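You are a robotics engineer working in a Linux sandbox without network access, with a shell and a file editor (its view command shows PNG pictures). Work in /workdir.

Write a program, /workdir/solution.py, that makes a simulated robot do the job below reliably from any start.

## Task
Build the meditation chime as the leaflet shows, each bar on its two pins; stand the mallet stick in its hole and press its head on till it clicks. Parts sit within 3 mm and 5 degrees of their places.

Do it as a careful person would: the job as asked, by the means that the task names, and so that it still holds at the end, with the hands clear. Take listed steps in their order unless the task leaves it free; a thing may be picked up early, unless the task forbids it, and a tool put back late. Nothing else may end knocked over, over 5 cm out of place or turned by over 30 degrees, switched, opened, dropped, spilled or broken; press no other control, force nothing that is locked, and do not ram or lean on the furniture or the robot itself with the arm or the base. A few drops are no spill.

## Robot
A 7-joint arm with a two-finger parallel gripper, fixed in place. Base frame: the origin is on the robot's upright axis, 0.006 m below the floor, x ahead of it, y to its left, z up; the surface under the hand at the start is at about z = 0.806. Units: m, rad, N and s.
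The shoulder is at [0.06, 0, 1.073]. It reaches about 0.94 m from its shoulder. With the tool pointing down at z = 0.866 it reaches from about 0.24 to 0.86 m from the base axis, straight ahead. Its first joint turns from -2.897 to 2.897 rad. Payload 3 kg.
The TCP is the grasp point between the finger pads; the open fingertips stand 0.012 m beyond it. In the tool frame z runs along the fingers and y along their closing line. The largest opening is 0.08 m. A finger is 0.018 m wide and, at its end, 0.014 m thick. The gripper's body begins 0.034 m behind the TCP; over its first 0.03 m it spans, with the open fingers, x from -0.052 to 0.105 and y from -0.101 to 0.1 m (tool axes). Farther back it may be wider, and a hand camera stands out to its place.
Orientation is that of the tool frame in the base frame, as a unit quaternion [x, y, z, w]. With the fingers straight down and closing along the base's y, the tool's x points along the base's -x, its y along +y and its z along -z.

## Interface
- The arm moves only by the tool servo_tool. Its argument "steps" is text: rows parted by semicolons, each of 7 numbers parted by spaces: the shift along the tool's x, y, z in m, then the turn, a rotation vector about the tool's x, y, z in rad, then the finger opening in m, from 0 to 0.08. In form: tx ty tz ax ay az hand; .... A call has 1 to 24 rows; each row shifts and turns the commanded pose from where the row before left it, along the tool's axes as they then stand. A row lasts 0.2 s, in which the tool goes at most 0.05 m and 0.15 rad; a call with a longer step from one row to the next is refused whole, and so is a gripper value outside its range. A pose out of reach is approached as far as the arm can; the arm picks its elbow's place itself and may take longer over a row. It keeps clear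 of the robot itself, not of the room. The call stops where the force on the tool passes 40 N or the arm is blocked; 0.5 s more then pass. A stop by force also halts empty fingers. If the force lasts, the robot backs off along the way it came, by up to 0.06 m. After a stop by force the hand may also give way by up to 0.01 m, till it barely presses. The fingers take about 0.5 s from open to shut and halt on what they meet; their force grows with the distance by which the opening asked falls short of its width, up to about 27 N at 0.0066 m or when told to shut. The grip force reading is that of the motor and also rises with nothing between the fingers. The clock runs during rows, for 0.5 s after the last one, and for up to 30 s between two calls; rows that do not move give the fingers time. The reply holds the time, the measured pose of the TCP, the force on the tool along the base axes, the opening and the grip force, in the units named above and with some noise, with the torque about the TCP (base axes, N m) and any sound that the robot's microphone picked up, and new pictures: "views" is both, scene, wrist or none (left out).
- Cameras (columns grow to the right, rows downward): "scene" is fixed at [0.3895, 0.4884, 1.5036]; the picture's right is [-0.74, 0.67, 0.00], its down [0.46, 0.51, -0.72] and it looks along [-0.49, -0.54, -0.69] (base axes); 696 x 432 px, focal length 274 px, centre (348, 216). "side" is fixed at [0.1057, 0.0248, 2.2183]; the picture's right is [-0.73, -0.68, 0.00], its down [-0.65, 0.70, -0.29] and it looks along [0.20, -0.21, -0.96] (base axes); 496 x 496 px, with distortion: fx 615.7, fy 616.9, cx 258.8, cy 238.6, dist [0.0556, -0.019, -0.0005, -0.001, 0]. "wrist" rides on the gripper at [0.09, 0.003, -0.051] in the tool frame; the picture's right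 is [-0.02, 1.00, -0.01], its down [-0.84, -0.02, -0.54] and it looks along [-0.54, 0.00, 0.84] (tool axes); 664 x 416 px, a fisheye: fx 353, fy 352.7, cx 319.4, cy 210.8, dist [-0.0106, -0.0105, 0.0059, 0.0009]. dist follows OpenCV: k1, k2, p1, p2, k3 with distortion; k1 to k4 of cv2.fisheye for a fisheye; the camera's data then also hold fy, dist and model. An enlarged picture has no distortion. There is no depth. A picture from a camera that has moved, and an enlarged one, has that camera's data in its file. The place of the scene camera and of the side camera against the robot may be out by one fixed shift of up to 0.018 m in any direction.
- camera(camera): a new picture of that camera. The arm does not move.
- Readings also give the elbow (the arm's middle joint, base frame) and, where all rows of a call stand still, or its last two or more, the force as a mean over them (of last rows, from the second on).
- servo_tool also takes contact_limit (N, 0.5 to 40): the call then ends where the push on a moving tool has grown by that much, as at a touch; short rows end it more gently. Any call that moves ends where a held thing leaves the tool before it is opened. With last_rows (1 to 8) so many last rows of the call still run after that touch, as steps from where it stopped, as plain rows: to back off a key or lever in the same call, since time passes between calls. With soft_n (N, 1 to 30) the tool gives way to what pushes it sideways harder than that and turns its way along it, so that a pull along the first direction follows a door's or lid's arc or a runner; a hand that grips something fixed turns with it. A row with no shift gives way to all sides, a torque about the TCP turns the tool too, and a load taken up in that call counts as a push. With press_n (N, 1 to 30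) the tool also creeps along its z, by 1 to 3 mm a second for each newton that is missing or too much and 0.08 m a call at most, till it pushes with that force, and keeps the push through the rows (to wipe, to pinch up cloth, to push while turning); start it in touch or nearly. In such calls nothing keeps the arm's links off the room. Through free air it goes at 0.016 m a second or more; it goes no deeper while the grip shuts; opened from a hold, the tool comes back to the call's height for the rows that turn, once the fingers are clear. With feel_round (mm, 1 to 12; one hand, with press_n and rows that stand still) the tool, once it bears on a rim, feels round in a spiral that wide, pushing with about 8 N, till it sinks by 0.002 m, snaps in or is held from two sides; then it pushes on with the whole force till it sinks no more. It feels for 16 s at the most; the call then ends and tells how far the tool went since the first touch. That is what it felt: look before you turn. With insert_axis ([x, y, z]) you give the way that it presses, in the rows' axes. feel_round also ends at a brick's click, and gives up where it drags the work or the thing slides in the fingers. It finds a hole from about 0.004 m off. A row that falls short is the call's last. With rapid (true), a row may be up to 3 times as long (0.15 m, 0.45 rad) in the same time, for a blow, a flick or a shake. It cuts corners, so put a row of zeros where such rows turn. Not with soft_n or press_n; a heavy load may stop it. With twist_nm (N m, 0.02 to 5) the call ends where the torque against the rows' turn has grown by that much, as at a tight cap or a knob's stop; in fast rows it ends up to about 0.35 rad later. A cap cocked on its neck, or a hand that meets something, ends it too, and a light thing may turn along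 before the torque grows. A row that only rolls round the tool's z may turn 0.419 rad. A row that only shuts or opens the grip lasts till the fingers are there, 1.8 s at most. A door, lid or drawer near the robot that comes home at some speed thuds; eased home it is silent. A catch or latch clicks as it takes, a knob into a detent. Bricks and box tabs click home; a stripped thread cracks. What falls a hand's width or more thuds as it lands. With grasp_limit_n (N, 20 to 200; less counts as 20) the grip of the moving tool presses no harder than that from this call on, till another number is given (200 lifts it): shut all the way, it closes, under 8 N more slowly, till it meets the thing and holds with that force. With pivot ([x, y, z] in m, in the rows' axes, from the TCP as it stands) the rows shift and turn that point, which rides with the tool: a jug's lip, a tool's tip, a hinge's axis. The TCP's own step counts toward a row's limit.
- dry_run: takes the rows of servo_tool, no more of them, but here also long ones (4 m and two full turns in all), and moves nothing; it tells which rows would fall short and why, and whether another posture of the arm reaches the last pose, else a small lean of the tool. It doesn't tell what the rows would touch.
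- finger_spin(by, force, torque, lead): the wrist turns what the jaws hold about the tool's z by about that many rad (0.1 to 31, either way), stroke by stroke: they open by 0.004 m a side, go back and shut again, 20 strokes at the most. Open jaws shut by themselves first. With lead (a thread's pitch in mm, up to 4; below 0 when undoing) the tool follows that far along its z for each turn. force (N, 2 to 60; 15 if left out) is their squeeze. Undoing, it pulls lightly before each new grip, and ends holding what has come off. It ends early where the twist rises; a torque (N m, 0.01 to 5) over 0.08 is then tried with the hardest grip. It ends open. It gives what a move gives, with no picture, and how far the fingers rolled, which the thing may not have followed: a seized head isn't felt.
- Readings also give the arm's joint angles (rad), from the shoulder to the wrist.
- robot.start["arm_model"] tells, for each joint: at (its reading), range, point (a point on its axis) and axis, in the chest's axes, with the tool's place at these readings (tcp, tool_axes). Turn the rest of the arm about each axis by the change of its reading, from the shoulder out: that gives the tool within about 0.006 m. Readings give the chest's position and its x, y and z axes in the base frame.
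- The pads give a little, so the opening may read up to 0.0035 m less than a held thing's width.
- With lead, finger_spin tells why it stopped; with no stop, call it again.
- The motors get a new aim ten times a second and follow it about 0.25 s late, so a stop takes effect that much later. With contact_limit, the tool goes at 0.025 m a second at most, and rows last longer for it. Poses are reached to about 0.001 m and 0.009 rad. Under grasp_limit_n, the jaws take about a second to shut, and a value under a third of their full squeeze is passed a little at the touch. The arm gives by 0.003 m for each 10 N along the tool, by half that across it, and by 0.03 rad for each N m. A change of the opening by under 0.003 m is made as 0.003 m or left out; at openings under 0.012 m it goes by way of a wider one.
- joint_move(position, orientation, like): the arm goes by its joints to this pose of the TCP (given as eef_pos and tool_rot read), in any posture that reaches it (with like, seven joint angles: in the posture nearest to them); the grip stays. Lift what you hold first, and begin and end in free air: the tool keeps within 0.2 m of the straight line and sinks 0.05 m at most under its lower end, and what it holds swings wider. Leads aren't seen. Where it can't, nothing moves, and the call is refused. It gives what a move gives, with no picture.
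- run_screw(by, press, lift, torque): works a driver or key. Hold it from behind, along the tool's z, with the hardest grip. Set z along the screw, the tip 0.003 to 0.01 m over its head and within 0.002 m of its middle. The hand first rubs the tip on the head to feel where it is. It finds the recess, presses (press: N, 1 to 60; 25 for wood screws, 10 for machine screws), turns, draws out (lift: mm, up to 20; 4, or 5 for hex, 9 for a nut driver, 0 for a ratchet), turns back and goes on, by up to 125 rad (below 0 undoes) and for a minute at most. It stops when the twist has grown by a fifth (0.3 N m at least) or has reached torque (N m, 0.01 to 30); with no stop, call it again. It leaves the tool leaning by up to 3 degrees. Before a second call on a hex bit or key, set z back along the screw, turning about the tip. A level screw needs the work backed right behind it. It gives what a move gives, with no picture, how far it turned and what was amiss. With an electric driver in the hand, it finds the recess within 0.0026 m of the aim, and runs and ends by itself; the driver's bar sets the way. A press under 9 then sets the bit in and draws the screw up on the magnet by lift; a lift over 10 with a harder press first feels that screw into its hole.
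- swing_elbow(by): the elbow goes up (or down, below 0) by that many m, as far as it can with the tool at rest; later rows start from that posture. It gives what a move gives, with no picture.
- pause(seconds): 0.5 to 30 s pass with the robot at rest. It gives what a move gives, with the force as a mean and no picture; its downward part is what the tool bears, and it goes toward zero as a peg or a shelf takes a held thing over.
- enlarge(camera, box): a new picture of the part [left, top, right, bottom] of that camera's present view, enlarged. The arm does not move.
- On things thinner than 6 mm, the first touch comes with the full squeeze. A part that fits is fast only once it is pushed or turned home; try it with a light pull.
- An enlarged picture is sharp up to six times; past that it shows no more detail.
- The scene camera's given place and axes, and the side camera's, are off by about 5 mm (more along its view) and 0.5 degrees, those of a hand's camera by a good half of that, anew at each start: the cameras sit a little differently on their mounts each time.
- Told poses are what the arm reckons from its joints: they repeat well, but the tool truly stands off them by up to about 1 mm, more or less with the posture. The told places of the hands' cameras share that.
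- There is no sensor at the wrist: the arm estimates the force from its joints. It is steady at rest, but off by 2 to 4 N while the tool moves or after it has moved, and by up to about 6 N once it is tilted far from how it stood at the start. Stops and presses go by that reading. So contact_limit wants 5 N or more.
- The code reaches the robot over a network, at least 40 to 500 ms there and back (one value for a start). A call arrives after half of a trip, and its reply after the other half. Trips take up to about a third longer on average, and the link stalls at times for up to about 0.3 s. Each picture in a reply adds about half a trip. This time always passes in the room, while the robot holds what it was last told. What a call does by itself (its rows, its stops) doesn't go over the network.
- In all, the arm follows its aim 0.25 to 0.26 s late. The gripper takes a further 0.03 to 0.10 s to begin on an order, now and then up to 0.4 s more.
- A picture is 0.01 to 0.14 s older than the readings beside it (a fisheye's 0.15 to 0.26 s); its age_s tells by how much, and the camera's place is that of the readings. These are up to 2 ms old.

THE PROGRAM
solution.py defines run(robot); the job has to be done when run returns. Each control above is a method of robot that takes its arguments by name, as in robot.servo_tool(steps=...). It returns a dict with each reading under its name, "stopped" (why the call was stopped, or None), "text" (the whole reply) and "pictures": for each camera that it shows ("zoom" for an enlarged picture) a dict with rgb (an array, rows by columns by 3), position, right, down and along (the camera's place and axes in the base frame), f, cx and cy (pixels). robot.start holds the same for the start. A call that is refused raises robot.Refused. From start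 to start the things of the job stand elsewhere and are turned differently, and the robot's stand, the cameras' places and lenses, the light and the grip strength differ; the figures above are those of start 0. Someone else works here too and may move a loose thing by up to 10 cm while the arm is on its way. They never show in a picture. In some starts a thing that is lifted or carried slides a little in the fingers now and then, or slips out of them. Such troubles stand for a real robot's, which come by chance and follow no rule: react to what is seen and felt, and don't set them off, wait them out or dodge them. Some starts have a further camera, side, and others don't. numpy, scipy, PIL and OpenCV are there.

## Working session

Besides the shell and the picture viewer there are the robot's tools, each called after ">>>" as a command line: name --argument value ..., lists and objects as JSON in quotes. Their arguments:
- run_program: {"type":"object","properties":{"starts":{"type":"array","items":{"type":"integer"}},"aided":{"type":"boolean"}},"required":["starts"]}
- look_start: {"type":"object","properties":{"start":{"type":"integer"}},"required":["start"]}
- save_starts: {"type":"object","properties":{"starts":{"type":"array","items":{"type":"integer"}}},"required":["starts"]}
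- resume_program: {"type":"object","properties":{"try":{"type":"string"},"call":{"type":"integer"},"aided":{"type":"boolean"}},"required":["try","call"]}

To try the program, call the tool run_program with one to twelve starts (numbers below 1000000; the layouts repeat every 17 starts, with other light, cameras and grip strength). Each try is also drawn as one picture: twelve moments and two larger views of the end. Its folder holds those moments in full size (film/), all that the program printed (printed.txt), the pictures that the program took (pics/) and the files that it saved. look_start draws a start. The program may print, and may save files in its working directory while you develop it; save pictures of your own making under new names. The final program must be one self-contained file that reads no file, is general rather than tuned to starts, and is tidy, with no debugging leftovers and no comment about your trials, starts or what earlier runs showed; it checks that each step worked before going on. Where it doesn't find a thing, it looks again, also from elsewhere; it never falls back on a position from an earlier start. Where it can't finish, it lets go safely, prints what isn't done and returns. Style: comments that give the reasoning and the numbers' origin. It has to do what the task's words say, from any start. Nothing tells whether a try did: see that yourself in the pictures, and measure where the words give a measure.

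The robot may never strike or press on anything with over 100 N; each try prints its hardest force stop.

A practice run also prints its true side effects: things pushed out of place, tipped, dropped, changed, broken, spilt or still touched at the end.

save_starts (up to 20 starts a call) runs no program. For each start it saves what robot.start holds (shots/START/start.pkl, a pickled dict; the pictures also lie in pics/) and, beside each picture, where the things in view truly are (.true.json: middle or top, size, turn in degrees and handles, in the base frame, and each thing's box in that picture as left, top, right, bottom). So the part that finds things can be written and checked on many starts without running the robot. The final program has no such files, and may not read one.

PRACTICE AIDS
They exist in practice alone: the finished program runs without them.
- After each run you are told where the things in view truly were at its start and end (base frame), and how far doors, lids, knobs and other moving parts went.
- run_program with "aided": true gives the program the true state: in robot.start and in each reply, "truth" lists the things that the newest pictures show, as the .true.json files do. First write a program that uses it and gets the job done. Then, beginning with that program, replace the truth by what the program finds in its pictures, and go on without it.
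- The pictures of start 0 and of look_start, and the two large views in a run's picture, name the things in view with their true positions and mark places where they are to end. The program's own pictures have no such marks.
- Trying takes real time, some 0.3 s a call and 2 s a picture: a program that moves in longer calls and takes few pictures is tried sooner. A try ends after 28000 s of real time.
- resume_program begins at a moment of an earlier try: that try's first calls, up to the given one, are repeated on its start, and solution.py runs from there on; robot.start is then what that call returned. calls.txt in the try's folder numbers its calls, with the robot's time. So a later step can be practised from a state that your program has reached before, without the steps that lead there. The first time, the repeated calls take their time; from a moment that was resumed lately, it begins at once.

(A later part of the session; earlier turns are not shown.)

>>> resume_program --try "017_start14" --call 52 --aided true

```text
start 14: the program ran to its end; ended at 1104 s after 357 calls; force stops 0; side effects: none; picture: runs/028_start14/film.png
truly, at the start (base frame, m): chime base middle [0.511, 0.171, 0.815], turned -96.0 degrees; pin bridge middle [0.62, 0.143, 0.815], turned 95.0 degrees; pin bridge middle [0.666, 0.189, 0.815], turned 95.0 degrees; chime bar middle [0.422, 0.471, 0.811], turned 88.0 degrees; chime bar middle [0.518, -0.146, 0.811], turned -79.0 degrees; chime bar middle [0.484, -0.242, 0.811], turned 82.0 degrees; chime bar middle [0.405, 0.392, 0.811], turned -86.0 degrees; chime bar middle [0.433, 0.601, 0.811], turned -96.0 degrees; chime bar middle [0.519, -0.084, 0.811], turned 87.0 degrees; chime bar middle [0.438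, 0.527, 0.811], turned -117.0 degrees; chime bar middle [0.519, -0.201, 0.811], turned 95.0 degrees; mallet stick middle [0.658, 0.005, 0.871], turned 8.0 degrees; mallet head middle [0.672, 0.487, 0.803], turned -44.0 degrees; bar board middle [0.423, 0.5, 0.799], turned -92.0 degrees
truly, at the end (base frame, m): chime base middle [0.469, 0.168, 0.815], turned -108.0 degrees; pin bridge middle [0.511, 0.17, 0.843], turned 85.0 degrees; pin bridge middle [0.666, 0.189, 0.815], turned 95.0 degrees; chime bar middle [0.422, 0.471, 0.811], turned 88.0 degrees; chime bar middle [0.518, -0.146, 0.811], turned -79.0 degrees; chime bar middle [0.484, -0.242, 0.811], turned 82.0 degrees; chime bar middle [0.405, 0.392, 0.811], turned -86.0 degrees; chime bar middle [0.433, 0.601, 0.811], turned -96.0 degrees; chime bar middle [0.519, -0.084, 0.811], turned 87.0 degrees; chime bar middle [0.438, 0.527, 0.811], turned -117.0 degrees; chime bar middle [0.519, -0.201, 0.811], turned 95.0 degrees; mallet stick middle [0.658, 0.005, 0.871], turned 8.0 degrees; mallet head middle [0.672, 0.487, 0.803], turned -44.0 degrees; bridge board middle [0.669, 0.189, 0.805], turned -87.0 degrees; chime leaflet middle [0.866, 0.257, 0.924], turned -77.0 degrees
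truly, parts that move: middle bench drawer slides from 0 (shut) to 360 (open) mm: 0 at the start, 0 to 0 on the way, 0 at the end; add key slides from 0 (shut) to 2 (open) mm: -0 at the start, -0 to -0 on the way, -0 at the end; start key slides from 0 (shut) to 2 (open) mm: -0 at the start, -0 to -0 on the way, -0 at the end
The chime is built, and the mallet stands in its hole with its head on.
```

```bash
cd /workdir && ./S 028_start14 | cut -c1-900
```

```text
#028_start14 g11
p2 bridge: bri? bri? bri? bri+ !p11:bridge isn't bri? bri+ g72 layp18 g29 layp22 g2 L L =0.3 g2
p34 bridge: bri? bri+ !p41:hand's way !p45:hand's way !p49:hand's way !p53:hand's way !p57:hand's way !p61:hand's way !p65:hand's way !p69:hand's way !p73:hand's way !p77:hand's way !p79:bridge isn't bri? bri+ g130 p86 FAILED the bridge couldn't be fitted layp86
```

```bash
cd /workdir && ls && wc -l src/*
```

```text
L
P
S
T
__pycache__
all.txt
build.sh
dev
explib.py
geo_fit.py
geo_lib.py
p.py
pics
runs
shots
solution.py
src
start0
tile.py
v
    35 src/00_head.py
    57 src/10_geometry.py
   224 src/15_parts.py
   395 src/20_view.py
   226 src/40_arm.py
   389 src/50_bench.py
   196 src/60_grasp.py
   446 src/70_job.py
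    10 src/90_run.py
  1978 total
```

```bash
cd /workdir && ./P 028_start14 34 86 | cut -c1-200 | head -120
```

```text
p34 refit bridge 0.98 [0.4 0.1 0.0 0.7 -0.4 -0.0] T[-0.4 -0.5 0.1]
p34 at grasp [-0.2 -0.2 1.0 -5.2 -2.0 2.0] [-1.0 0.0 -0.1] 31.70
p34 gripped 16.90 17.34 30.80 [-1.0 0.0 -0.1]
p34 travel at 201.54
p34 felt down 3
p34 off aim [0.6 -0.3 1.9 -5.5 -1.2 3.9]
p34 ===== bridge
p34 travel at 224.87
p37 refit bridge 0.96 [-0.0 -2.6 -8.9 -4.5 -0.1 20.8] T[0.1 -0.3 0.1]
p37     bridge 0.42 0.96 [23.0 83.4 -27.1] [0.0 -0.0 10.0]
p37 refit bridge 0.79 [-0.6 -3.5 -7.9 -18.2 -16.3 3.4] T[-3.0 -32.9 1.0]
p37     bridge 0.42 0.79 [55.6 83.5 -26.0] [0.2 -0.2 10.0]
p37 spotted bridge 1.25 False
p37 refit bridge 0.96 [-0.1 -2.6 -5.1 -8.2 0.1 -3.7] T[0.2 -0.3 0.1]
p37     bridge 0.55 0.96 [23.0 83.4 -27.1] [-0.0 -0.1 10.0]
p37 spotted bridge 1.24 T[0.2 -0.3 0.1]
p37 travel at 224.87
p38 travel at 158.25
p38 travel at 158.25
p38 travel at 158.25
p39 refit bridge 0.98 [0.4 0.2 0.5 3.7 -1.7 0.1] T[-0.0 0.1 0.6]
p39 plan 103.64 37.79 [-0.0 -4.6 1.5] [0.0 8.6 -56.6] 25.94 28.64
p39 travel at 158.25
p40 refit bridge 0.97 [-0.5 -0.1 -0.4 4.2 0.4 0.0] T[0.0 -0.5 0.2]
p40 plan 109.44 37.79 [-0.0 -4.6 1.5] [0.0 8.6 -56.6] 26.00 28.64
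p40 travel at 117.76
p41 refit bridge 0.97 [-0.3 -0.0 0.4 2.1 0.0 0.2] T[0.0 -0.7 0.6]
p41 move ended row 24: touch [-0.0 -0.2 -4.8 2.5 2.6 -6.6] [-0.2 -0.7 2.0]
p41 at grasp [0.0 -0.2 -4.8 2.5 1.4 1.4] [-0.2 -0.7 2.0] 28.30
p41 SETBACK something is in the hand's way
p41 travel at 158.80
p42 travel at 158.80
p42 off aim [0.5 -1.4 -0.6 -5.4 -2.6 -10.8]
p42 travel at 158.80
p42 travel at 158.80
p43 refit bridge 0.98 [0.8 0.2 -0.2 -3.5 -0.1 0.3] T[-0.1 0.1 0.4]
p43 plan 112.49 45.94 [-32.6 -4.6 1.5] [0.0 8.6 -56.6] 29.21 28.64
p43 travel at 158.80
p44 refit bridge 0.96 [-0.6 -0.0 0.1 5.4 0.3 0.4] T[-0.1 -0.5 0.5]
p44 plan 111.96 31.44 [-30.8 -4.6 1.1] [-8.6 8.5 -56.0] 29.78 29.51
p44 travel at 117.56
p45 refit bridge 0.97 [-0.0 -0.1 -0.1 -1.4 0.1 -0.3] T[-0.1 -0.5 0.4]
p45 move ended row 24: touch [0.7 0.6 -5.2 -3.1 -4.4 3.2] [-1.7 0.4 1.1]
p45 at grasp [0.8 0.8 -6.7 5.9 -3.5 -5.0] [-1.7 0.4 1.1] 29.40
p45 SETBACK something is in the hand's way
p45 travel at 158.63
p46 travel at 158.63
p46 travel at 158.63
p46 travel at 158.63
p47 refit bridge 0.97 [0.0 0.1 -0.1 -6.1 -0.7 -0.4] T[-0.1 -0.4 0.4]
p47 plan 119.57 37.79 [-0.0 -4.6 1.5] [0.0 8.6 -56.6] 26.00 28.64
p47 travel at 158.63
p48 refit bridge 0.96 [0.0 -0.4 -0.6 3.3 -0.7 0.6] T[0.3 -0.5 -0.2]
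p48 plan 122.26 27.79 [3.6 -4.6 1.7] [-16.9 8.2 -54.1] 27.01 29.51
p48 travel at 117.57
p49 refit bridge 0.97 [0.1 0.1 0.6 4.2 0.9 -0.5] T[0.1 -0.3 0.4]
p49 move ended row 24: touch [1.1 0.3 -3.2 1.5 -0.5 1.5] [-1.4 0.5 2.4]
p49 at grasp [1.0 0.7 -7.0 1.5 -0.5 1.5] [-1.4 0.5 2.4] 29.10
p49 SETBACK something is in the hand's way
p49 travel at 158.59
p50 travel at 158.59
p50 travel at 158.59
p50 travel at 158.59
p51 refit bridge 0.97 [0.2 0.3 0.1 -9.1 -0.3 0.2] T[-0.1 -0.1 0.5]
p51 plan 117.65 51.94 [32.6 -5.5 1.3] [0.0 8.6 -56.6] 22.90 28.64
p51 travel at 158.59
p52 refit bridge 0.96 [-0.2 -0.1 -0.4 8.3 -0.1 0.0] T[-0.0 -0.3 0.1]
p52 plan 123.79 45.94 [32.6 -4.6 1.5] [0.0 8.6 -56.6] 22.89 28.64
p52 travel at 117.59
p53 refit bridge 0.97 [-0.3 -0.2 0.2 -1.2 0.2 -0.3] T[0.2 -0.7 0.2]
p53 move ended row 24: touch [0.4 0.4 -4.4 -1.8 3.5 1.5] [-0.5 0.3 1.2]
p53 at grasp [0.4 0.5 -5.3 -1.8 3.5 1.5] [-0.5 0.3 1.2] 28.10
p53 SETBACK something is in the hand's way
p53 travel at 158.43
p54 travel at 158.43
p54 travel at 158.43
p54 travel at 158.43
p55 refit bridge 0.97 [0.4 0.1 0.3 -7.1 0.6 0.0] T[0.2 -0.3 0.6]
p55 plan 119.46 37.79 [-0.0 -4.6 1.5] [0.0 8.6 -56.6] 25.99 28.64
p55 travel at 158.43
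p56 refit bridge 0.97 [-0.3 0.1 -0.2 8.6 -0.0 0.4] T[0.0 -0.6 0.3]
p56 plan 124.57 60.09 [65.2 -5.5 1.3] [0.0 8.6 -56.6] 19.96 28.64
p56 travel at 117.78
p57 refit bridge 0.97 [0.0 -0.2 0.2 -0.3 -0.1 -0.1] T[0.2 -0.6 0.6]
p57 move ended row 24: touch [0.6 -0.6 -5.4 2.0 0.2 -1.3] [-0.1 -1.2 0.4]
p57 at grasp [0.0 0.0 -5.3 2.0 0.2 -1.3] [-0.1 -1.2 0.4] 28.10
p57 SETBACK something is in the hand's way
p57 travel at 158.76
p58 travel at 158.76
p58 travel at 158.76
p58 travel at 158.76
p59 refit bridge 0.97 [0.4 0.1 0.0 -6.3 -0.4 -0.7] T[0.1 -0.2 0.6]
p59 plan 119.87 37.79 [-0.0 -4.6 1.5] [0.0 8.6 -56.6] 25.96 28.64
p59 travel at 158.76
p60 refit bridge 0.96 [-0.4 -0.0 -0.4 5.2 0.2 0.3] T[0.1 -0.6 0.2]
p60 plan 126.71 36.59 [-0.0 -1.6 1.9] [0.0 8.6 -56.6] 25.92 23.64
p60 travel at 117.76
p61 refit bridge 0.98 [0.1 -0.1 0.3 -0.2 0.1 -0.1] T[0.2 -0.5 0.5]
p61 at grasp [-0.3 -0.1 -4.2 3.5 0.3 -1.7] [-3.3 -1.6 7.7] 22.60
p61 SETBACK something is in the hand's way
p61 travel at 158.66
p61 off aim [0.2 -1.9 -0.9 -2.6 2.9 -6.2]
p62 travel at 158.66
p62 travel at 158.66
p62 travel at 158.66
p63 refit bridge 0.97 [0.4 0.2 -0.0 -4.1 -0.7 -0.1] T[0.0 -0.1 0.4]
p63 plan 123.97 45.94 [-32.6 -4.6 1.5] [0.0 8.6 -56.6] 29.20 28.64
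p63 travel at 158.66
p64 refit bridge 0.97 [-0.4 -0.0 0.0 4.3 0.4 0.6] T[0.0 -0.4 0.4]
p64 plan 124.46 45.94 [-32.6 -4.6 1.5] [0.0 8.6 -56.6] 29.27 28.64
p64 travel at 117.55
p65 refit bridge 0.98 [0.1 -0.2 0.1 0.2 0.0 0.1] T[0.2 -0.4 0.6]
p65 move ended row 24: touch [-0.9 -0.5 -5.2 2.5 -1.1 1.5] [-0.1 0.2 2.9]
p65 at grasp [-0.9 -0.5 -5.2 2.5 -1.1 1.5] [-0.1 0.2 2.9] 28.10
p65 SETBACK something is in the hand's way
p65 travel at 158.76
p66 travel at 158.76
p66 travel at 158.76
p66 travel at 158.76
p67 refit bridge 0.97 [0.0 0.4 -0.2 -3.6 0.4 0.0] T[-0.2 -0.3 0.4]
```

```bash
cd /workdir && cat src/00_head.py src/10_geometry.py src/15_parts.py src/40_arm.py
```

```text
"""Build the meditation chime: two bridges, eight bars, the mallet stick and its head.

Everything is measured with the hand camera. Each part is a small model of convex
solids. It is found by its outline on the bench and then fitted to the edges in the
pictures: where it lies, once more in the fingers, and again on its seat. Views of the
base from several sides first give the kit's size and the error of the camera's mount.
"""
import collections
import contextlib
import copy
import functools
import heapq
import itertools

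import cv2
import numpy as np
from scipy import fft
from scipy.optimize import least_squares
from scipy.spatial import ConvexHull, cKDTree
from scipy.spatial.transform import Rotation

MM = 0.001
UP = np.array([0.0, 0.0, 1.0])

# From the robot's description.
WIDE = 0.08            # largest opening
MAX_ROWS = 24          # rows in one servo_tool call
FINGERTIP = 0.012      # fingertips beyond the TCP
TOUCH = 8              # N that count as a touch; the force reading errs by up to 4 N
LIGHT = 5              # N, the lightest push that this reading can keep up
FIRM = 36              # N for a push fit of 25 N, with friction and the reading's error
CREEP = 0.0015         # m a row toward a touch; at twice that, hard things already meet with 40 N
BENCH_GUESS = 0.80     # only where the first search looks; the true height is measured


# ---------------------------------------------------------------------------
# Poses (4 x 4 matrices)
# ---------------------------------------------------------------------------

def unit(v):
    return v / np.maximum(np.linalg.norm(v, axis=-1, keepdims=True), 1e-12)


def wrap(angle):
    return (angle + np.pi) % (2 * np.pi) - np.pi


def both_ways(*sizes):
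    return [0] + [sign * size for size in sizes for sign in (1, -1)]


def pose(shift=(0, 0, 0), turn=(0, 0, 0)):
    """A pose from its origin and a rotation vector or matrix."""
    result = np.eye(4)
    turn = np.asarray(turn, float)
    result[:3, :3] = turn if turn.ndim == 2 else cv2.Rodrigues(turn)[0]
    result[:3, 3] = shift
    return result


def pointing(shift, way):
    """A pose whose z is tipped the shortest way from straight up to that way."""
    return pose(shift, unit(np.cross(UP, way)) * np.arccos(np.clip(way[2], -1, 1)))


def inverse(frame):
    return pose(-frame[:3, 3] @ frame[:3, :3], frame[:3, :3].T)


def carry(frame, points):
    """Points given in a frame, expressed in that frame's parent."""
    return np.asarray(points) @ frame[:3, :3].T + frame[:3, 3]


def difference(start, end):
    """Shift and rotation vector from one pose to another, in the first one's axes."""
    step = inverse(start) @ end
    return np.r_[step[:3, 3], Rotation.from_matrix(step[:3, :3]).as_rotvec()]


def heading(v):
    return np.arctan2(v[1], v[0])


def raised(frame, height):
    return pose(UP * height) @ frame


def levelled(frame, height):
    return pose((*frame[:2, 3], height), (0, 0, heading(frame[:3, 0])))


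# ---------------------------------------------------------------------------
# Models. Lengths are in mm, measured in enlarged pictures of the kit and scaled to a
# pin pitch of 34 mm. All parts of a kit share one size factor, found anew in each run.
# ---------------------------------------------------------------------------

PITCH = 34.0
FIRST_PIN = -132.3                          # along the base, from its middle
DOWELS = ((-115.3, 41.4), (88.7, 29.8))     # one bridge's pair; the other's is mirrored
STICK_HOLE, HOLE_DEPTH = 144.6, 24.3
BASE_HEIGHT, DOWEL_HEIGHT = 36.0, 12.4
BRIDGE_HEIGHT, FELT_HEIGHT, PIN_HEIGHT = 17.7, 2.0, 16.2
BAR_THICKNESS = 7.9
STICK_LENGTH, SHAFT_RADIUS, SLEEVE_LENGTH, SLEEVE_RADIUS = 149.7, 4.03, 54.3, 5.5
HEAD_RADIUS, HEAD_FLAT = 14.0, 10.3         # the flat with the socket, below the centre
SOCKET_DEPTH, SOCKET_RADIUS = 13.0, 4.2
BOARD_HEIGHT, RAIL_HEIGHT = 8.0, 17.0       # what the loose parts lie on, over the bench

# The leaflet's order, longest bar first. A paint is a hue, its play (both in degrees)
# and a least saturation; it only guides the search, the length tells the bars apart.
BAR_PAINTS = {"red": (2, 16, 0.4), "orange": (27, 12, 0.62), "yellow": (52, 12, 0.6),
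              "green": (120, 35, 0.3), "teal": (182, 24, 0.3), "blue": (228, 22, 0.35),
              "purple": (283, 28, 0.3), "white": "white"}
HEAD_PAINT = (345, 26, 0.25)


class Part:
    """A rigid thing: convex solids, and flat outlines (marks) that face along its z."""

    def __init__(self, name, solids, marks=(), paint=None, turns=2):
        self.name, self.paint = name, paint
        self.turns = turns      # in how many turns about its z it looks alike; 0: in all
        self.drawing = ([np.vstack(solid) for solid in solids], [np.array(m, float) for m in marks])
        self.tint = np.eye(3)   # how contrasts in red, green and blue count for its edges
        self.core = (1, 1, 1)   # takes a point of a round part's skin to its axis or centre
        self.hem = -np.inf      # the outline below this height isn't used
        self.pose = None
        self.resize(1.0)

    def resize(self, size):
        self.solids, self.marks = ([p * size * MM for p in shapes] for shapes in self.drawing)
        self.planes = [np.unique(ConvexHull(s).equations.round(7), axis=0) for s in self.solids]
        self.corners = np.vstack(self.solids)
        body = self.solids[0] if self.turns else self.corners
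        self.centre, self.extent = (body.min(axis=0) + body.max(axis=0)) / 2, np.ptp(body, axis=0)

    @property
    def place(self):
        return self.pose[:3, 3]

    @property
    def middle(self):
        return carry(self.pose, self.centre)

    @property
    def top(self):
        """The point over its middle that is level with the highest edge there."""
        return self.middle + UP * (abs(self.pose[2, 1:3]) @ self.extent[1:] / 2)

    @property
    def bottom(self):
        return carry(self.pose, self.corners)[:, 2].min()

    def turned(self, turn):
        """Its pose after a turn about its middle."""
        return self.pose @ pose(self.centre, turn) @ pose(-self.centre)

    def distance(self, points, at=None):
        """How far the points are outside the part at least, here or at another pose; negative inside."""
        local = carry(inverse(self.pose if at is None else at), points)
        result = np.maximum(local - self.corners.max(axis=0), self.corners.min(axis=0) - local).max(axis=1)
        near = result < 25 * MM
        result[near] = np.min([(local[near] @ p[:, :3].T + p[:, 3]).max(axis=1) for p in self.planes], axis=0)
        return result

    def hides(self, points, eye):
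        """Which of the points lie behind the part, seen from the eye."""
        points, eye = carry(inverse(self.pose), points), carry(inverse(self.pose), eye)
        rays = unit(points - eye)
        hidden = np.zeros(len(points), bool)
        for solid, planes in zip(self.solids, self.planes):
            middle = solid.mean(axis=0)
            passes = np.linalg.norm(np.cross(rays, middle - eye), axis=1)
            near = np.flatnonzero(passes < np.linalg.norm(solid - middle, axis=1).max())
            # Shrunk by 0.05 mm, a solid doesn't hide its own outline.
            outside = points[near] @ planes[:, :3].T + planes[:, 3] + 0.05 * MM
            slope = (eye - points[near]) @ planes[:, :3].T + 1e-15
            crossing = -outside / slope
            enters = np.where(slope < 0, crossing, 0).max(axis=1, initial=0)
            hidden[near] |= enters < np.where(slope > 0, crossing, 1).min(axis=1, initial=1)
        return hidden

    def outline(self, eye):
        """Points and tangents along the silhouettes and marks, and each point's shape number."""
        eye = carry(inverse(self.pose), eye)
        loops = [mark for mark in self.marks if eye[2] > mark[0, 2]]
        for solid in self.solids:
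            sight = unit(solid.mean(axis=0) - eye)
            across = np.linalg.svd(sight[None])[2][1]
            across = np.array([across, np.cross(sight, across)])
            flat = (solid - eye) @ across.T / ((solid - eye) @ sight)[:, None]
            loops.append(solid[cv2.convexHull(np.float32(flat * 1000), returnPoints=False).ravel()])
        points, tangents, shapes = [], [], []
        for number, loop in enumerate(loops):
            sides = np.roll(loop, -1, axis=0) - loop
            lengths = np.linalg.norm(np.cross(sides, unit(loop - eye)), axis=1)
            ends = np.cumsum(lengths)
            # The limits keep a small hole from being outvoted by a long edge.
            count = int(np.clip(ends[-1] / (1.2 * MM), 24, 140))
            along = (np.arange(count) + 0.5) * ends[-1] / count
            side = np.searchsorted(ends, along)
            points.append(loop[side] + sides[side] * (1 - (ends[side] - along) / lengths[side])[:, None])
            tangents.append(unit(sides[side]))
            shapes.append(np.full(count, number))
        return (carry(self.pose, np.vstack(points)), np.vstack(tangents) @ self.pose[:3, :3].T,
                np.concatenate(shapes))

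    def skin(self):
        """Points over the part's surface, some 3 mm apart, for clearance checks."""
        points = []
        for solid in self.solids:
            if len(solid) == 8:
                low, high = solid.min(axis=0), solid.max(axis=0)
                grid = np.stack(np.meshgrid(*(np.linspace(a, b, int((b - a) / (3 * MM)) + 2)
                                              for a, b in zip(low, high))), -1).reshape(-1, 3)
                points.append(grid[np.any((grid == low) | (grid == high), axis=1)])
            else:
                rings = solid[::2].reshape(-1, 12, 3)
                for lower, upper in zip(rings, rings[1:]):
                    points.extend(np.linspace(lower, upper, int((upper - lower)[0, 2] / (3 * MM)) + 2))
        return carry(self.pose, np.vstack(points))


def ring(x, y, z, radius):
    angles = np.arange(24) * np.pi / 12
    return np.column_stack([x + radius * np.cos(angles), y + radius * np.sin(angles), np.full(24, z)])


def rod(x, y, *levels):
    """A round solid from (height, radius) pairs."""
    return [ring(x, y, z, radius) for z, radius in levels]


def plate(x0, x1, y0, y1, z):
    return np.array([(x0, y0, z), (x1, y0, z), (x1, y1, z), (x0, y1, z)], float)


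def block(length, width, height):
    """Top and bottom of a box whose top's middle is the origin."""
    return [plate(-length / 2, length / 2, -width / 2, width / 2, z) for z in (0, -height)]


def make_base():
    body = block(329, 123.1, 34)
    dowels = [rod(x, side * y, (0, 3), (5, 3), (10.6, 3), (DOWEL_HEIGHT, 1.95))
              for x, y in DOWELS for side in (-1, 1)]
    black_wedge = [(-133.5, -20, 0), (106.8, -8, 0), (106.8, 8, 0), (-133.5, 20, 0)]
    return Part("base", [body] + dowels, [black_wedge, ring(STICK_HOLE, 0, 0, 5.95)], turns=1)


def make_bridge():
    body = block(271.6, 18.05, BRIDGE_HEIGHT)
    # A bridge runs 3.3 degrees askew on the base, so its own pitch is a little longer.
    pitch = PITCH * 1.0016
    pins = (np.arange(8) - 3.5) * pitch
    solids = [body] + [rod(x, 0, (0, 6.8), (FELT_HEIGHT, 6.8)) for x in pins]
    solids += [rod(x, 0, (FELT_HEIGHT, 1.9), (8, 1.9), (14.7, 1.9), (PIN_HEIGHT, 0.95)) for x in pins]
    return Part("bridge", solids, [ring(side * 3 * pitch, 0, 0, 3.47) for side in (-1, 1)])


def make_bar(number, colour):
    length = 153.4 - 6.97 * number
    # The holes are at the nodes of the bar's first mode, 0.224 of its length from the ends.
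    holes = [ring(side * 0.2765 * length, 0, 0, 3.03) for side in (-1, 1)]
    return Part(colour + " bar", [block(length, 20, BAR_THICKNESS)], holes, BAR_PAINTS[colour])


def make_stick():
    """The origin is the middle of the top end."""
    foot, joint = -STICK_LENGTH, SLEEVE_LENGTH - STICK_LENGTH
    shaft = rod(0, 0, (joint, SHAFT_RADIUS), (joint / 2, SHAFT_RADIUS), (-1.9, SHAFT_RADIUS), (0, 2.85))
    sleeve = rod(0, 0, (foot, 4), (foot + 2, SLEEVE_RADIUS), (joint - 5, SLEEVE_RADIUS), (joint, SHAFT_RADIUS))
    stick = Part("stick", [shaft, sleeve], turns=0)
    stick.core = (0, 0, 1)
    stick.tint = 1.5 * np.eye(3)            # the shaft hardly stands out from the bench
    stick.hem = (30 - STICK_LENGTH) * MM    # the foot is in its holder, or black on the dark base
    return stick


def make_head():
    """The origin is the ball's centre."""
    latitudes = np.linspace(-np.arcsin(HEAD_FLAT / HEAD_RADIUS), 1.5, 14)
    levels = zip(HEAD_RADIUS * np.sin(latitudes), HEAD_RADIUS * np.cos(latitudes))
    head = Part("head", [rod(0, 0, *levels)], paint=HEAD_PAINT, turns=0)
    head.core = (0, 0, 0)
    # The ball is as bright as the wood and ringed by its shadow: only its pinkness outlines it.
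    pink = unit(np.array([1.0, -2.0, 1.0]))
    head.tint = 0.3 * np.eye(3) + 2 * np.outer(pink, pink)
    return head


def make_hand(opening, tool, fingers=True, body=True):
    """The gripper in the tool frame, from the description and from pictures of it."""
    solids = []
    for side in (-1, 1) * fingers:
        def level(half_width, inner, outer, z):
            pad = opening / 2 / MM
            return plate(-half_width, half_width, side * (pad + inner), side * (pad + outer), z)
        solids += [[level(9, 0, 14.3, 12), level(9, 0, 14.3, -6)],
                   [level(10, 8, 15.5, -6), level(11, 11, 26, -23), level(11, 11, 26, -34)]]
    if body:
        solids += [[plate(-20, 20, -101, 101, -34), plate(-29, 29, -103, 103, -108)],
                   [plate(-53, -25, -50, 50, -46), plate(-53, -25, -50, 50, -84)],
                   [plate(76, 110, -17, 17, -48), plate(25, 110, -17, 17, -98)],
                   [plate(-48, 48, -90, 90, -108), plate(-70, 70, -90, 90, -260)]]
    hand = Part("hand", solids)
    hand.pose = tool
    return hand


def make_forearm():
    """From the wrist toward the elbow; it bulges to the arm's left."""
    return Part("forearm", [[plate(-half, half, -58, 130, z) for half, z in ((22, -52), (52, -22), (60, 300))]])


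# ---------------------------------------------------------------------------
# The arm and its camera
# ---------------------------------------------------------------------------

def tool_pose(position, yaw, pitch=0.0):
    """Fingers down, the camera looking toward yaw; a positive pitch steepens its view."""
    return pose(position, (0, 0, yaw)) @ pose(turn=(0, np.pi + pitch, 0))


def backed(tool, distance):
    return tool @ pose((0, 0, -distance))


class Arm:
    """Turns poses in the base frame into the relative rows of servo_tool."""

    def __init__(self, robot):
        self.robot = robot
        self.sounds = ""
        self.read(robot.start)
        self.aim = self.tool
        self.opening = WIDE
        model = robot.start["arm_model"]
        self.shoulder, elbow, wrist = np.add(robot.start["chest position"], model["point"])[[1, 3, 5]]
        self.wrist, self.forearm = carry(inverse(self.tool), wrist), make_forearm()
        self.length = np.linalg.norm(elbow - self.shoulder) + np.linalg.norm(wrist - elbow)
        # With the fingers down, the last joint reads the arm's bearing less the tool's yaw.
        # A lean adds to that reading, so 0.25 rad are kept in hand at both ends.
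        self.mid_twist = -np.mean(model["range"][6])
        self.most_twist = np.ptp(model["range"][6]) / 2 - 0.25

    def read(self, reply):
        self.reply = reply
        self.tool = pose(reply["eef_pos"], Rotation.from_quat(reply["tool_rot"]).as_matrix())
        self.gap = reply["finger_gap"]
        self.force = np.array(reply["force"])  #dev
        self.sounds += str(reply.get("heard", ""))

    def bearing(self, point):
        return heading(point - self.shoulder)

    def to_polar(self, tool):
        """Radius, bearing, height, yaw from the wrist's mid-range, and lean off straight down."""
        place = tool[:3, 3]
        axis = np.cross(-UP, tool[:3, 2])
        lean = unit(axis) * np.arctan2(np.linalg.norm(axis), -tool[2, 2])
        yaw = heading(pose(turn=-lean)[:3, :3] @ -tool[:3, 0])
        twist = wrap(yaw - self.bearing(place) - self.mid_twist)
        return np.r_[np.linalg.norm((place - self.shoulder)[:2]), self.bearing(place), place[2], twist, lean]

    def from_polar(self, polar):
        radius, bearing, height, twist = polar[:4]
        place = np.r_[self.shoulder[:2] + radius * np.array([np.cos(bearing), np.sin(bearing)]), height]
        return pose(place, polar[4:]) @ tool_pose((0, 0, 0), twist + bearing + self.mid_twist)

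    def spare_reach(self, tool):
        """How far the arm is from straight, or from folded, at a pose; below 0 if it can't take that pose."""
        radius, _, _, twist = self.to_polar(tool)[:4]
        if radius < 0.2 or abs(twist) > self.most_twist:
            return -1.0
        shoulder = carry(inverse(tool), self.shoulder)
        aside = np.linalg.norm(shoulder[:2]) - np.linalg.norm(self.wrist[:2])
        span = np.hypot(aside, shoulder[2] - self.wrist[2])
        # The stated reach ends 7 mm short of the straight arm; as much again is the margin.
        # With the elbow at its stop, the wrist is 0.2 m from the shoulder.
        return min(self.length - 14 * MM - span, span - 0.21)

    def forearm_room(self, tool, points):
        """How far the forearm stays from the points at a tool pose, less 15 mm for a leaning elbow."""
        wrist = hub = carry(tool, self.wrist * UP)
        for _ in range(2):
            back = self.shoulder - wrist
            rise = np.sqrt(max(self.length ** 2 - back @ back, 0)) / 2
            elbow = wrist + back / 2 + rise * unit(UP - back * back[2] / (back @ back))
            left = unit(np.cross(tool[:3, 2], elbow - hub))
            wrist = hub + np.cross(left, tool[:3, 2]) * np.linalg.norm(self.wrist[:2])
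        along = unit(elbow - wrist)
        at = pose(wrist, np.column_stack([np.cross(left, along), left, along]))
        return self.forearm.distance(points, at).min(initial=1) - 15 * MM

    def drawn_in(self, tool):
        """The pose, brought toward the robot if it is too far out."""
        polar = self.to_polar(tool)
        polar[0] -= np.clip(-1.2 * self.spare_reach(tool), 0, 0.1) * (polar[0] > 0.5)
        return self.from_polar(polar)

    def between(self, start, end, step, turn):
        """Poses on the way round the robot, turning by the side that the last joint allows."""
        first, last = self.to_polar(start), self.to_polar(end)
        change = last - first
        length = np.linalg.norm(change[:3] * (1, max(first[0], last[0]), 1))
        angle = abs(change[1] + change[3]) + np.linalg.norm(change[4:])
        count = int(max(length / step, angle / turn)) + 1
        return [self.from_polar(polar) for polar in np.linspace(first, last, count + 1)[1:]]

    def rows(self, path):
        steps = [difference(a, b) for a, b in zip([self.aim] + path, path)]
        return ";".join(" ".join(f"{x:.6f}" for x in (*step, self.opening)) for step in steps)

    def move(self, *targets, step=0.045, **options):
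        """Go through the poses; False if the arm was stopped or fell short."""
        path = [self.aim]
        for target in targets:
            # A still row lets the arm, which follows 0.25 s late, catch up at each corner.
            path += self.between(path[-1], target, step, 0.14) + [target]
        for first in range(1, len(path), MAX_ROWS):
            chunk = path[first:first + MAX_ROWS]
            self.read(self.robot.servo_tool(steps=self.rows(chunk), **options))
            if self.reply["stopped"] or "out of reach" in self.reply["text"]:
                note("move ended", str(self.reply["stopped"])[:70], difference(chunk[-1], self.tool) * 1000, self.force)  #dev
                self.aim = self.got_to([self.aim] + chunk)
                return False
            self.aim = chunk[-1]
        return True

    def got_to(self, path):
        """The arm's aim after a stop: as far along the path as the tool got, unless it left the path."""
        if "is now the measured one" in self.reply["text"]:
            return self.tool
        poses = [at for a, b in zip(path, path[1:]) for at in (a, *self.between(a, b, 0.3 * MM, 0.004))]
        gaps = [np.linalg.norm((at - self.tool) * (0.1, 0.1, 0.1, 1)) for at in poses]
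        return poses[np.argmin(gaps)] if min(gaps) < 3 * MM else self.tool

    def correct_aim(self):
        """In free air poses are reached to 1 mm and 0.009 rad; beyond that the reckoned aim has drifted."""
        target, error = self.aim, difference(self.aim, self.tool)
        if np.linalg.norm(error[:3]) > 1.8 * MM or np.linalg.norm(error[3:]) > 0.012:
            note("off aim", error * 1000)  #dev
            self.aim = self.tool
            self.move(target)

    def settle(self, target):
        """Reach a nearby pose to about half of the motors' step; False if something is in the way.

        The aim keeps the correction, so a straight move from it stays on the line.
        """
        aim = target
        for _ in range(5):
            if not self.move(aim, step=0.005, contact_limit=TOUCH):
                return False
            shift = target[:3, 3] - self.tool[:3, 3]
            turn = self.tool[:3, :3] @ difference(self.tool, target)[3:]
            shift, turn = shift * (abs(shift) > 0.55 * MM), turn * (abs(turn) > 0.0052)
            if not shift.any() and not turn.any():
                break
            aim = pose(self.aim[:3, 3] + np.clip(0.8 * shift, -MM, MM), 0.8 * turn) @ pose(turn=self.aim[:3, :3])
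        note("settled", _, difference(target, self.tool) * 1000)  #dev
        return True

    def press(self, force, way=UP):
        """Push for 2 s along a way in the tool's axes; the aim creeps on with it.

        The arm gives like a spring, by 0.3 mm for each N. That makes what is asked beyond
        the 30 N of press_n, and is why a firm push is eased off before anything else is done.
        """
        before, still = self.tool, dict(steps=self.rows([self.aim] * 10), insert_axis=way.tolist())
        self.read(self.robot.servo_tool(press_n=min(force, 30), **still))
        if force > 30:
            self.read(self.robot.servo_tool(steps=self.rows([self.aim @ pose(way * (force - 30) * 0.3 * MM)] * 6)))
            note("firm", self.force)  #dev
        if force > TOUCH:
            self.read(self.robot.servo_tool(press_n=LIGHT, **still))
        self.aim = pose((self.tool - before)[:3, 3]) @ self.aim

    def shift(self, by, **options):
        return self.move(pose(by) @ self.aim, **options)

    def grip(self, opening):
        self.opening = float(np.clip(opening, 0, WIDE))
        self.read(self.robot.servo_tool(steps=self.rows([self.aim] * 3)))

    def raise_elbow(self):
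        """The elbow creeps sideways over many moves; upright it stays away from the room."""
        bearing = self.bearing(self.tool[:3, 3])
        if abs((self.reply["elbow"] - self.shoulder) @ (-np.sin(bearing), np.cos(bearing), 0)) > 0.05:
            self.read(self.robot.swing_elbow(by=0.3))

    def unwind(self):
        """Passing upright, the upper arm can leave joints 1 and 3 half a turn round, near their ends.

        They are turned back high up, where the upper arm is upright again and the tool stays put meanwhile.
        """
        if abs(self.reply["joint angles"][2]) < 1.7:
            return
        _, bearing, height, twist = self.to_polar(self.aim)[:4]
        above = self.from_polar(np.r_[0.55, bearing, self.shoulder[2] + 0.17, twist, 0, 0, 0])
        if self.move(self.drawn_in(raised(self.aim, above[2, 3] - height)), above):
            like = [bearing, 0, 0, self.reply["joint angles"][3], 0, self.reply["joint angles"][5], -twist - self.mid_twist]
            turn = Rotation.from_matrix(above[:3, :3]).as_quat()
            self.read(self.robot.joint_move(position=above[:3, 3].tolist(), orientation=turn.tolist(), like=like))
            note("unwound", np.array(self.reply["joint angles"]))  #dev


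class Camera:
    """The hand camera."""

    def __init__(self, arm):
        self.arm = arm
        self.lens = arm.robot.start["pictures"]["wrist"]
        self.size = np.array(np.shape(self.lens["rgb"])[1::-1])
        self.mount = inverse(arm.tool) @ told_pose(self.lens)
        self.mount_error = np.eye(4)

    def enlarge(self, box):
        reply = self.arm.robot.enlarge(camera="wrist", box=[int(edge) for edge in box])
        return View(reply["pictures"]["zoom"], self.mount_error, make_hand(self.arm.gap, self.arm.tool))

    def wide_view(self):
        return self.enlarge((0, 0, *self.size))

    def view(self, point=None, share=1.0):
        """A square round a point, or round the middle; its side is a share of the picture's height."""
        side, middle = int(self.size[1] * share), self.size / 2
        if point is not None:
            ray = unit(carry(inverse(self.arm.tool @ self.mount), point))
            middle = unit(ray[:2]) * np.arccos(ray[2]) * self.lens["f"] + (self.lens["cx"], self.lens["cy"])
        corner = np.int32(np.clip(middle - side / 2, 0, self.size - side))
        return self.enlarge((*corner, *(corner + side)))

    def stance(self, point, height, yaw, pitch):
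        """The tool pose from which the camera, that high above a point, looks at it."""
        tool = tool_pose((0, 0, 0), yaw, pitch)
        camera = tool @ self.mount
        return pose(point - carry(camera, (0, 0, -height / camera[2, 2]))) @ tool
```

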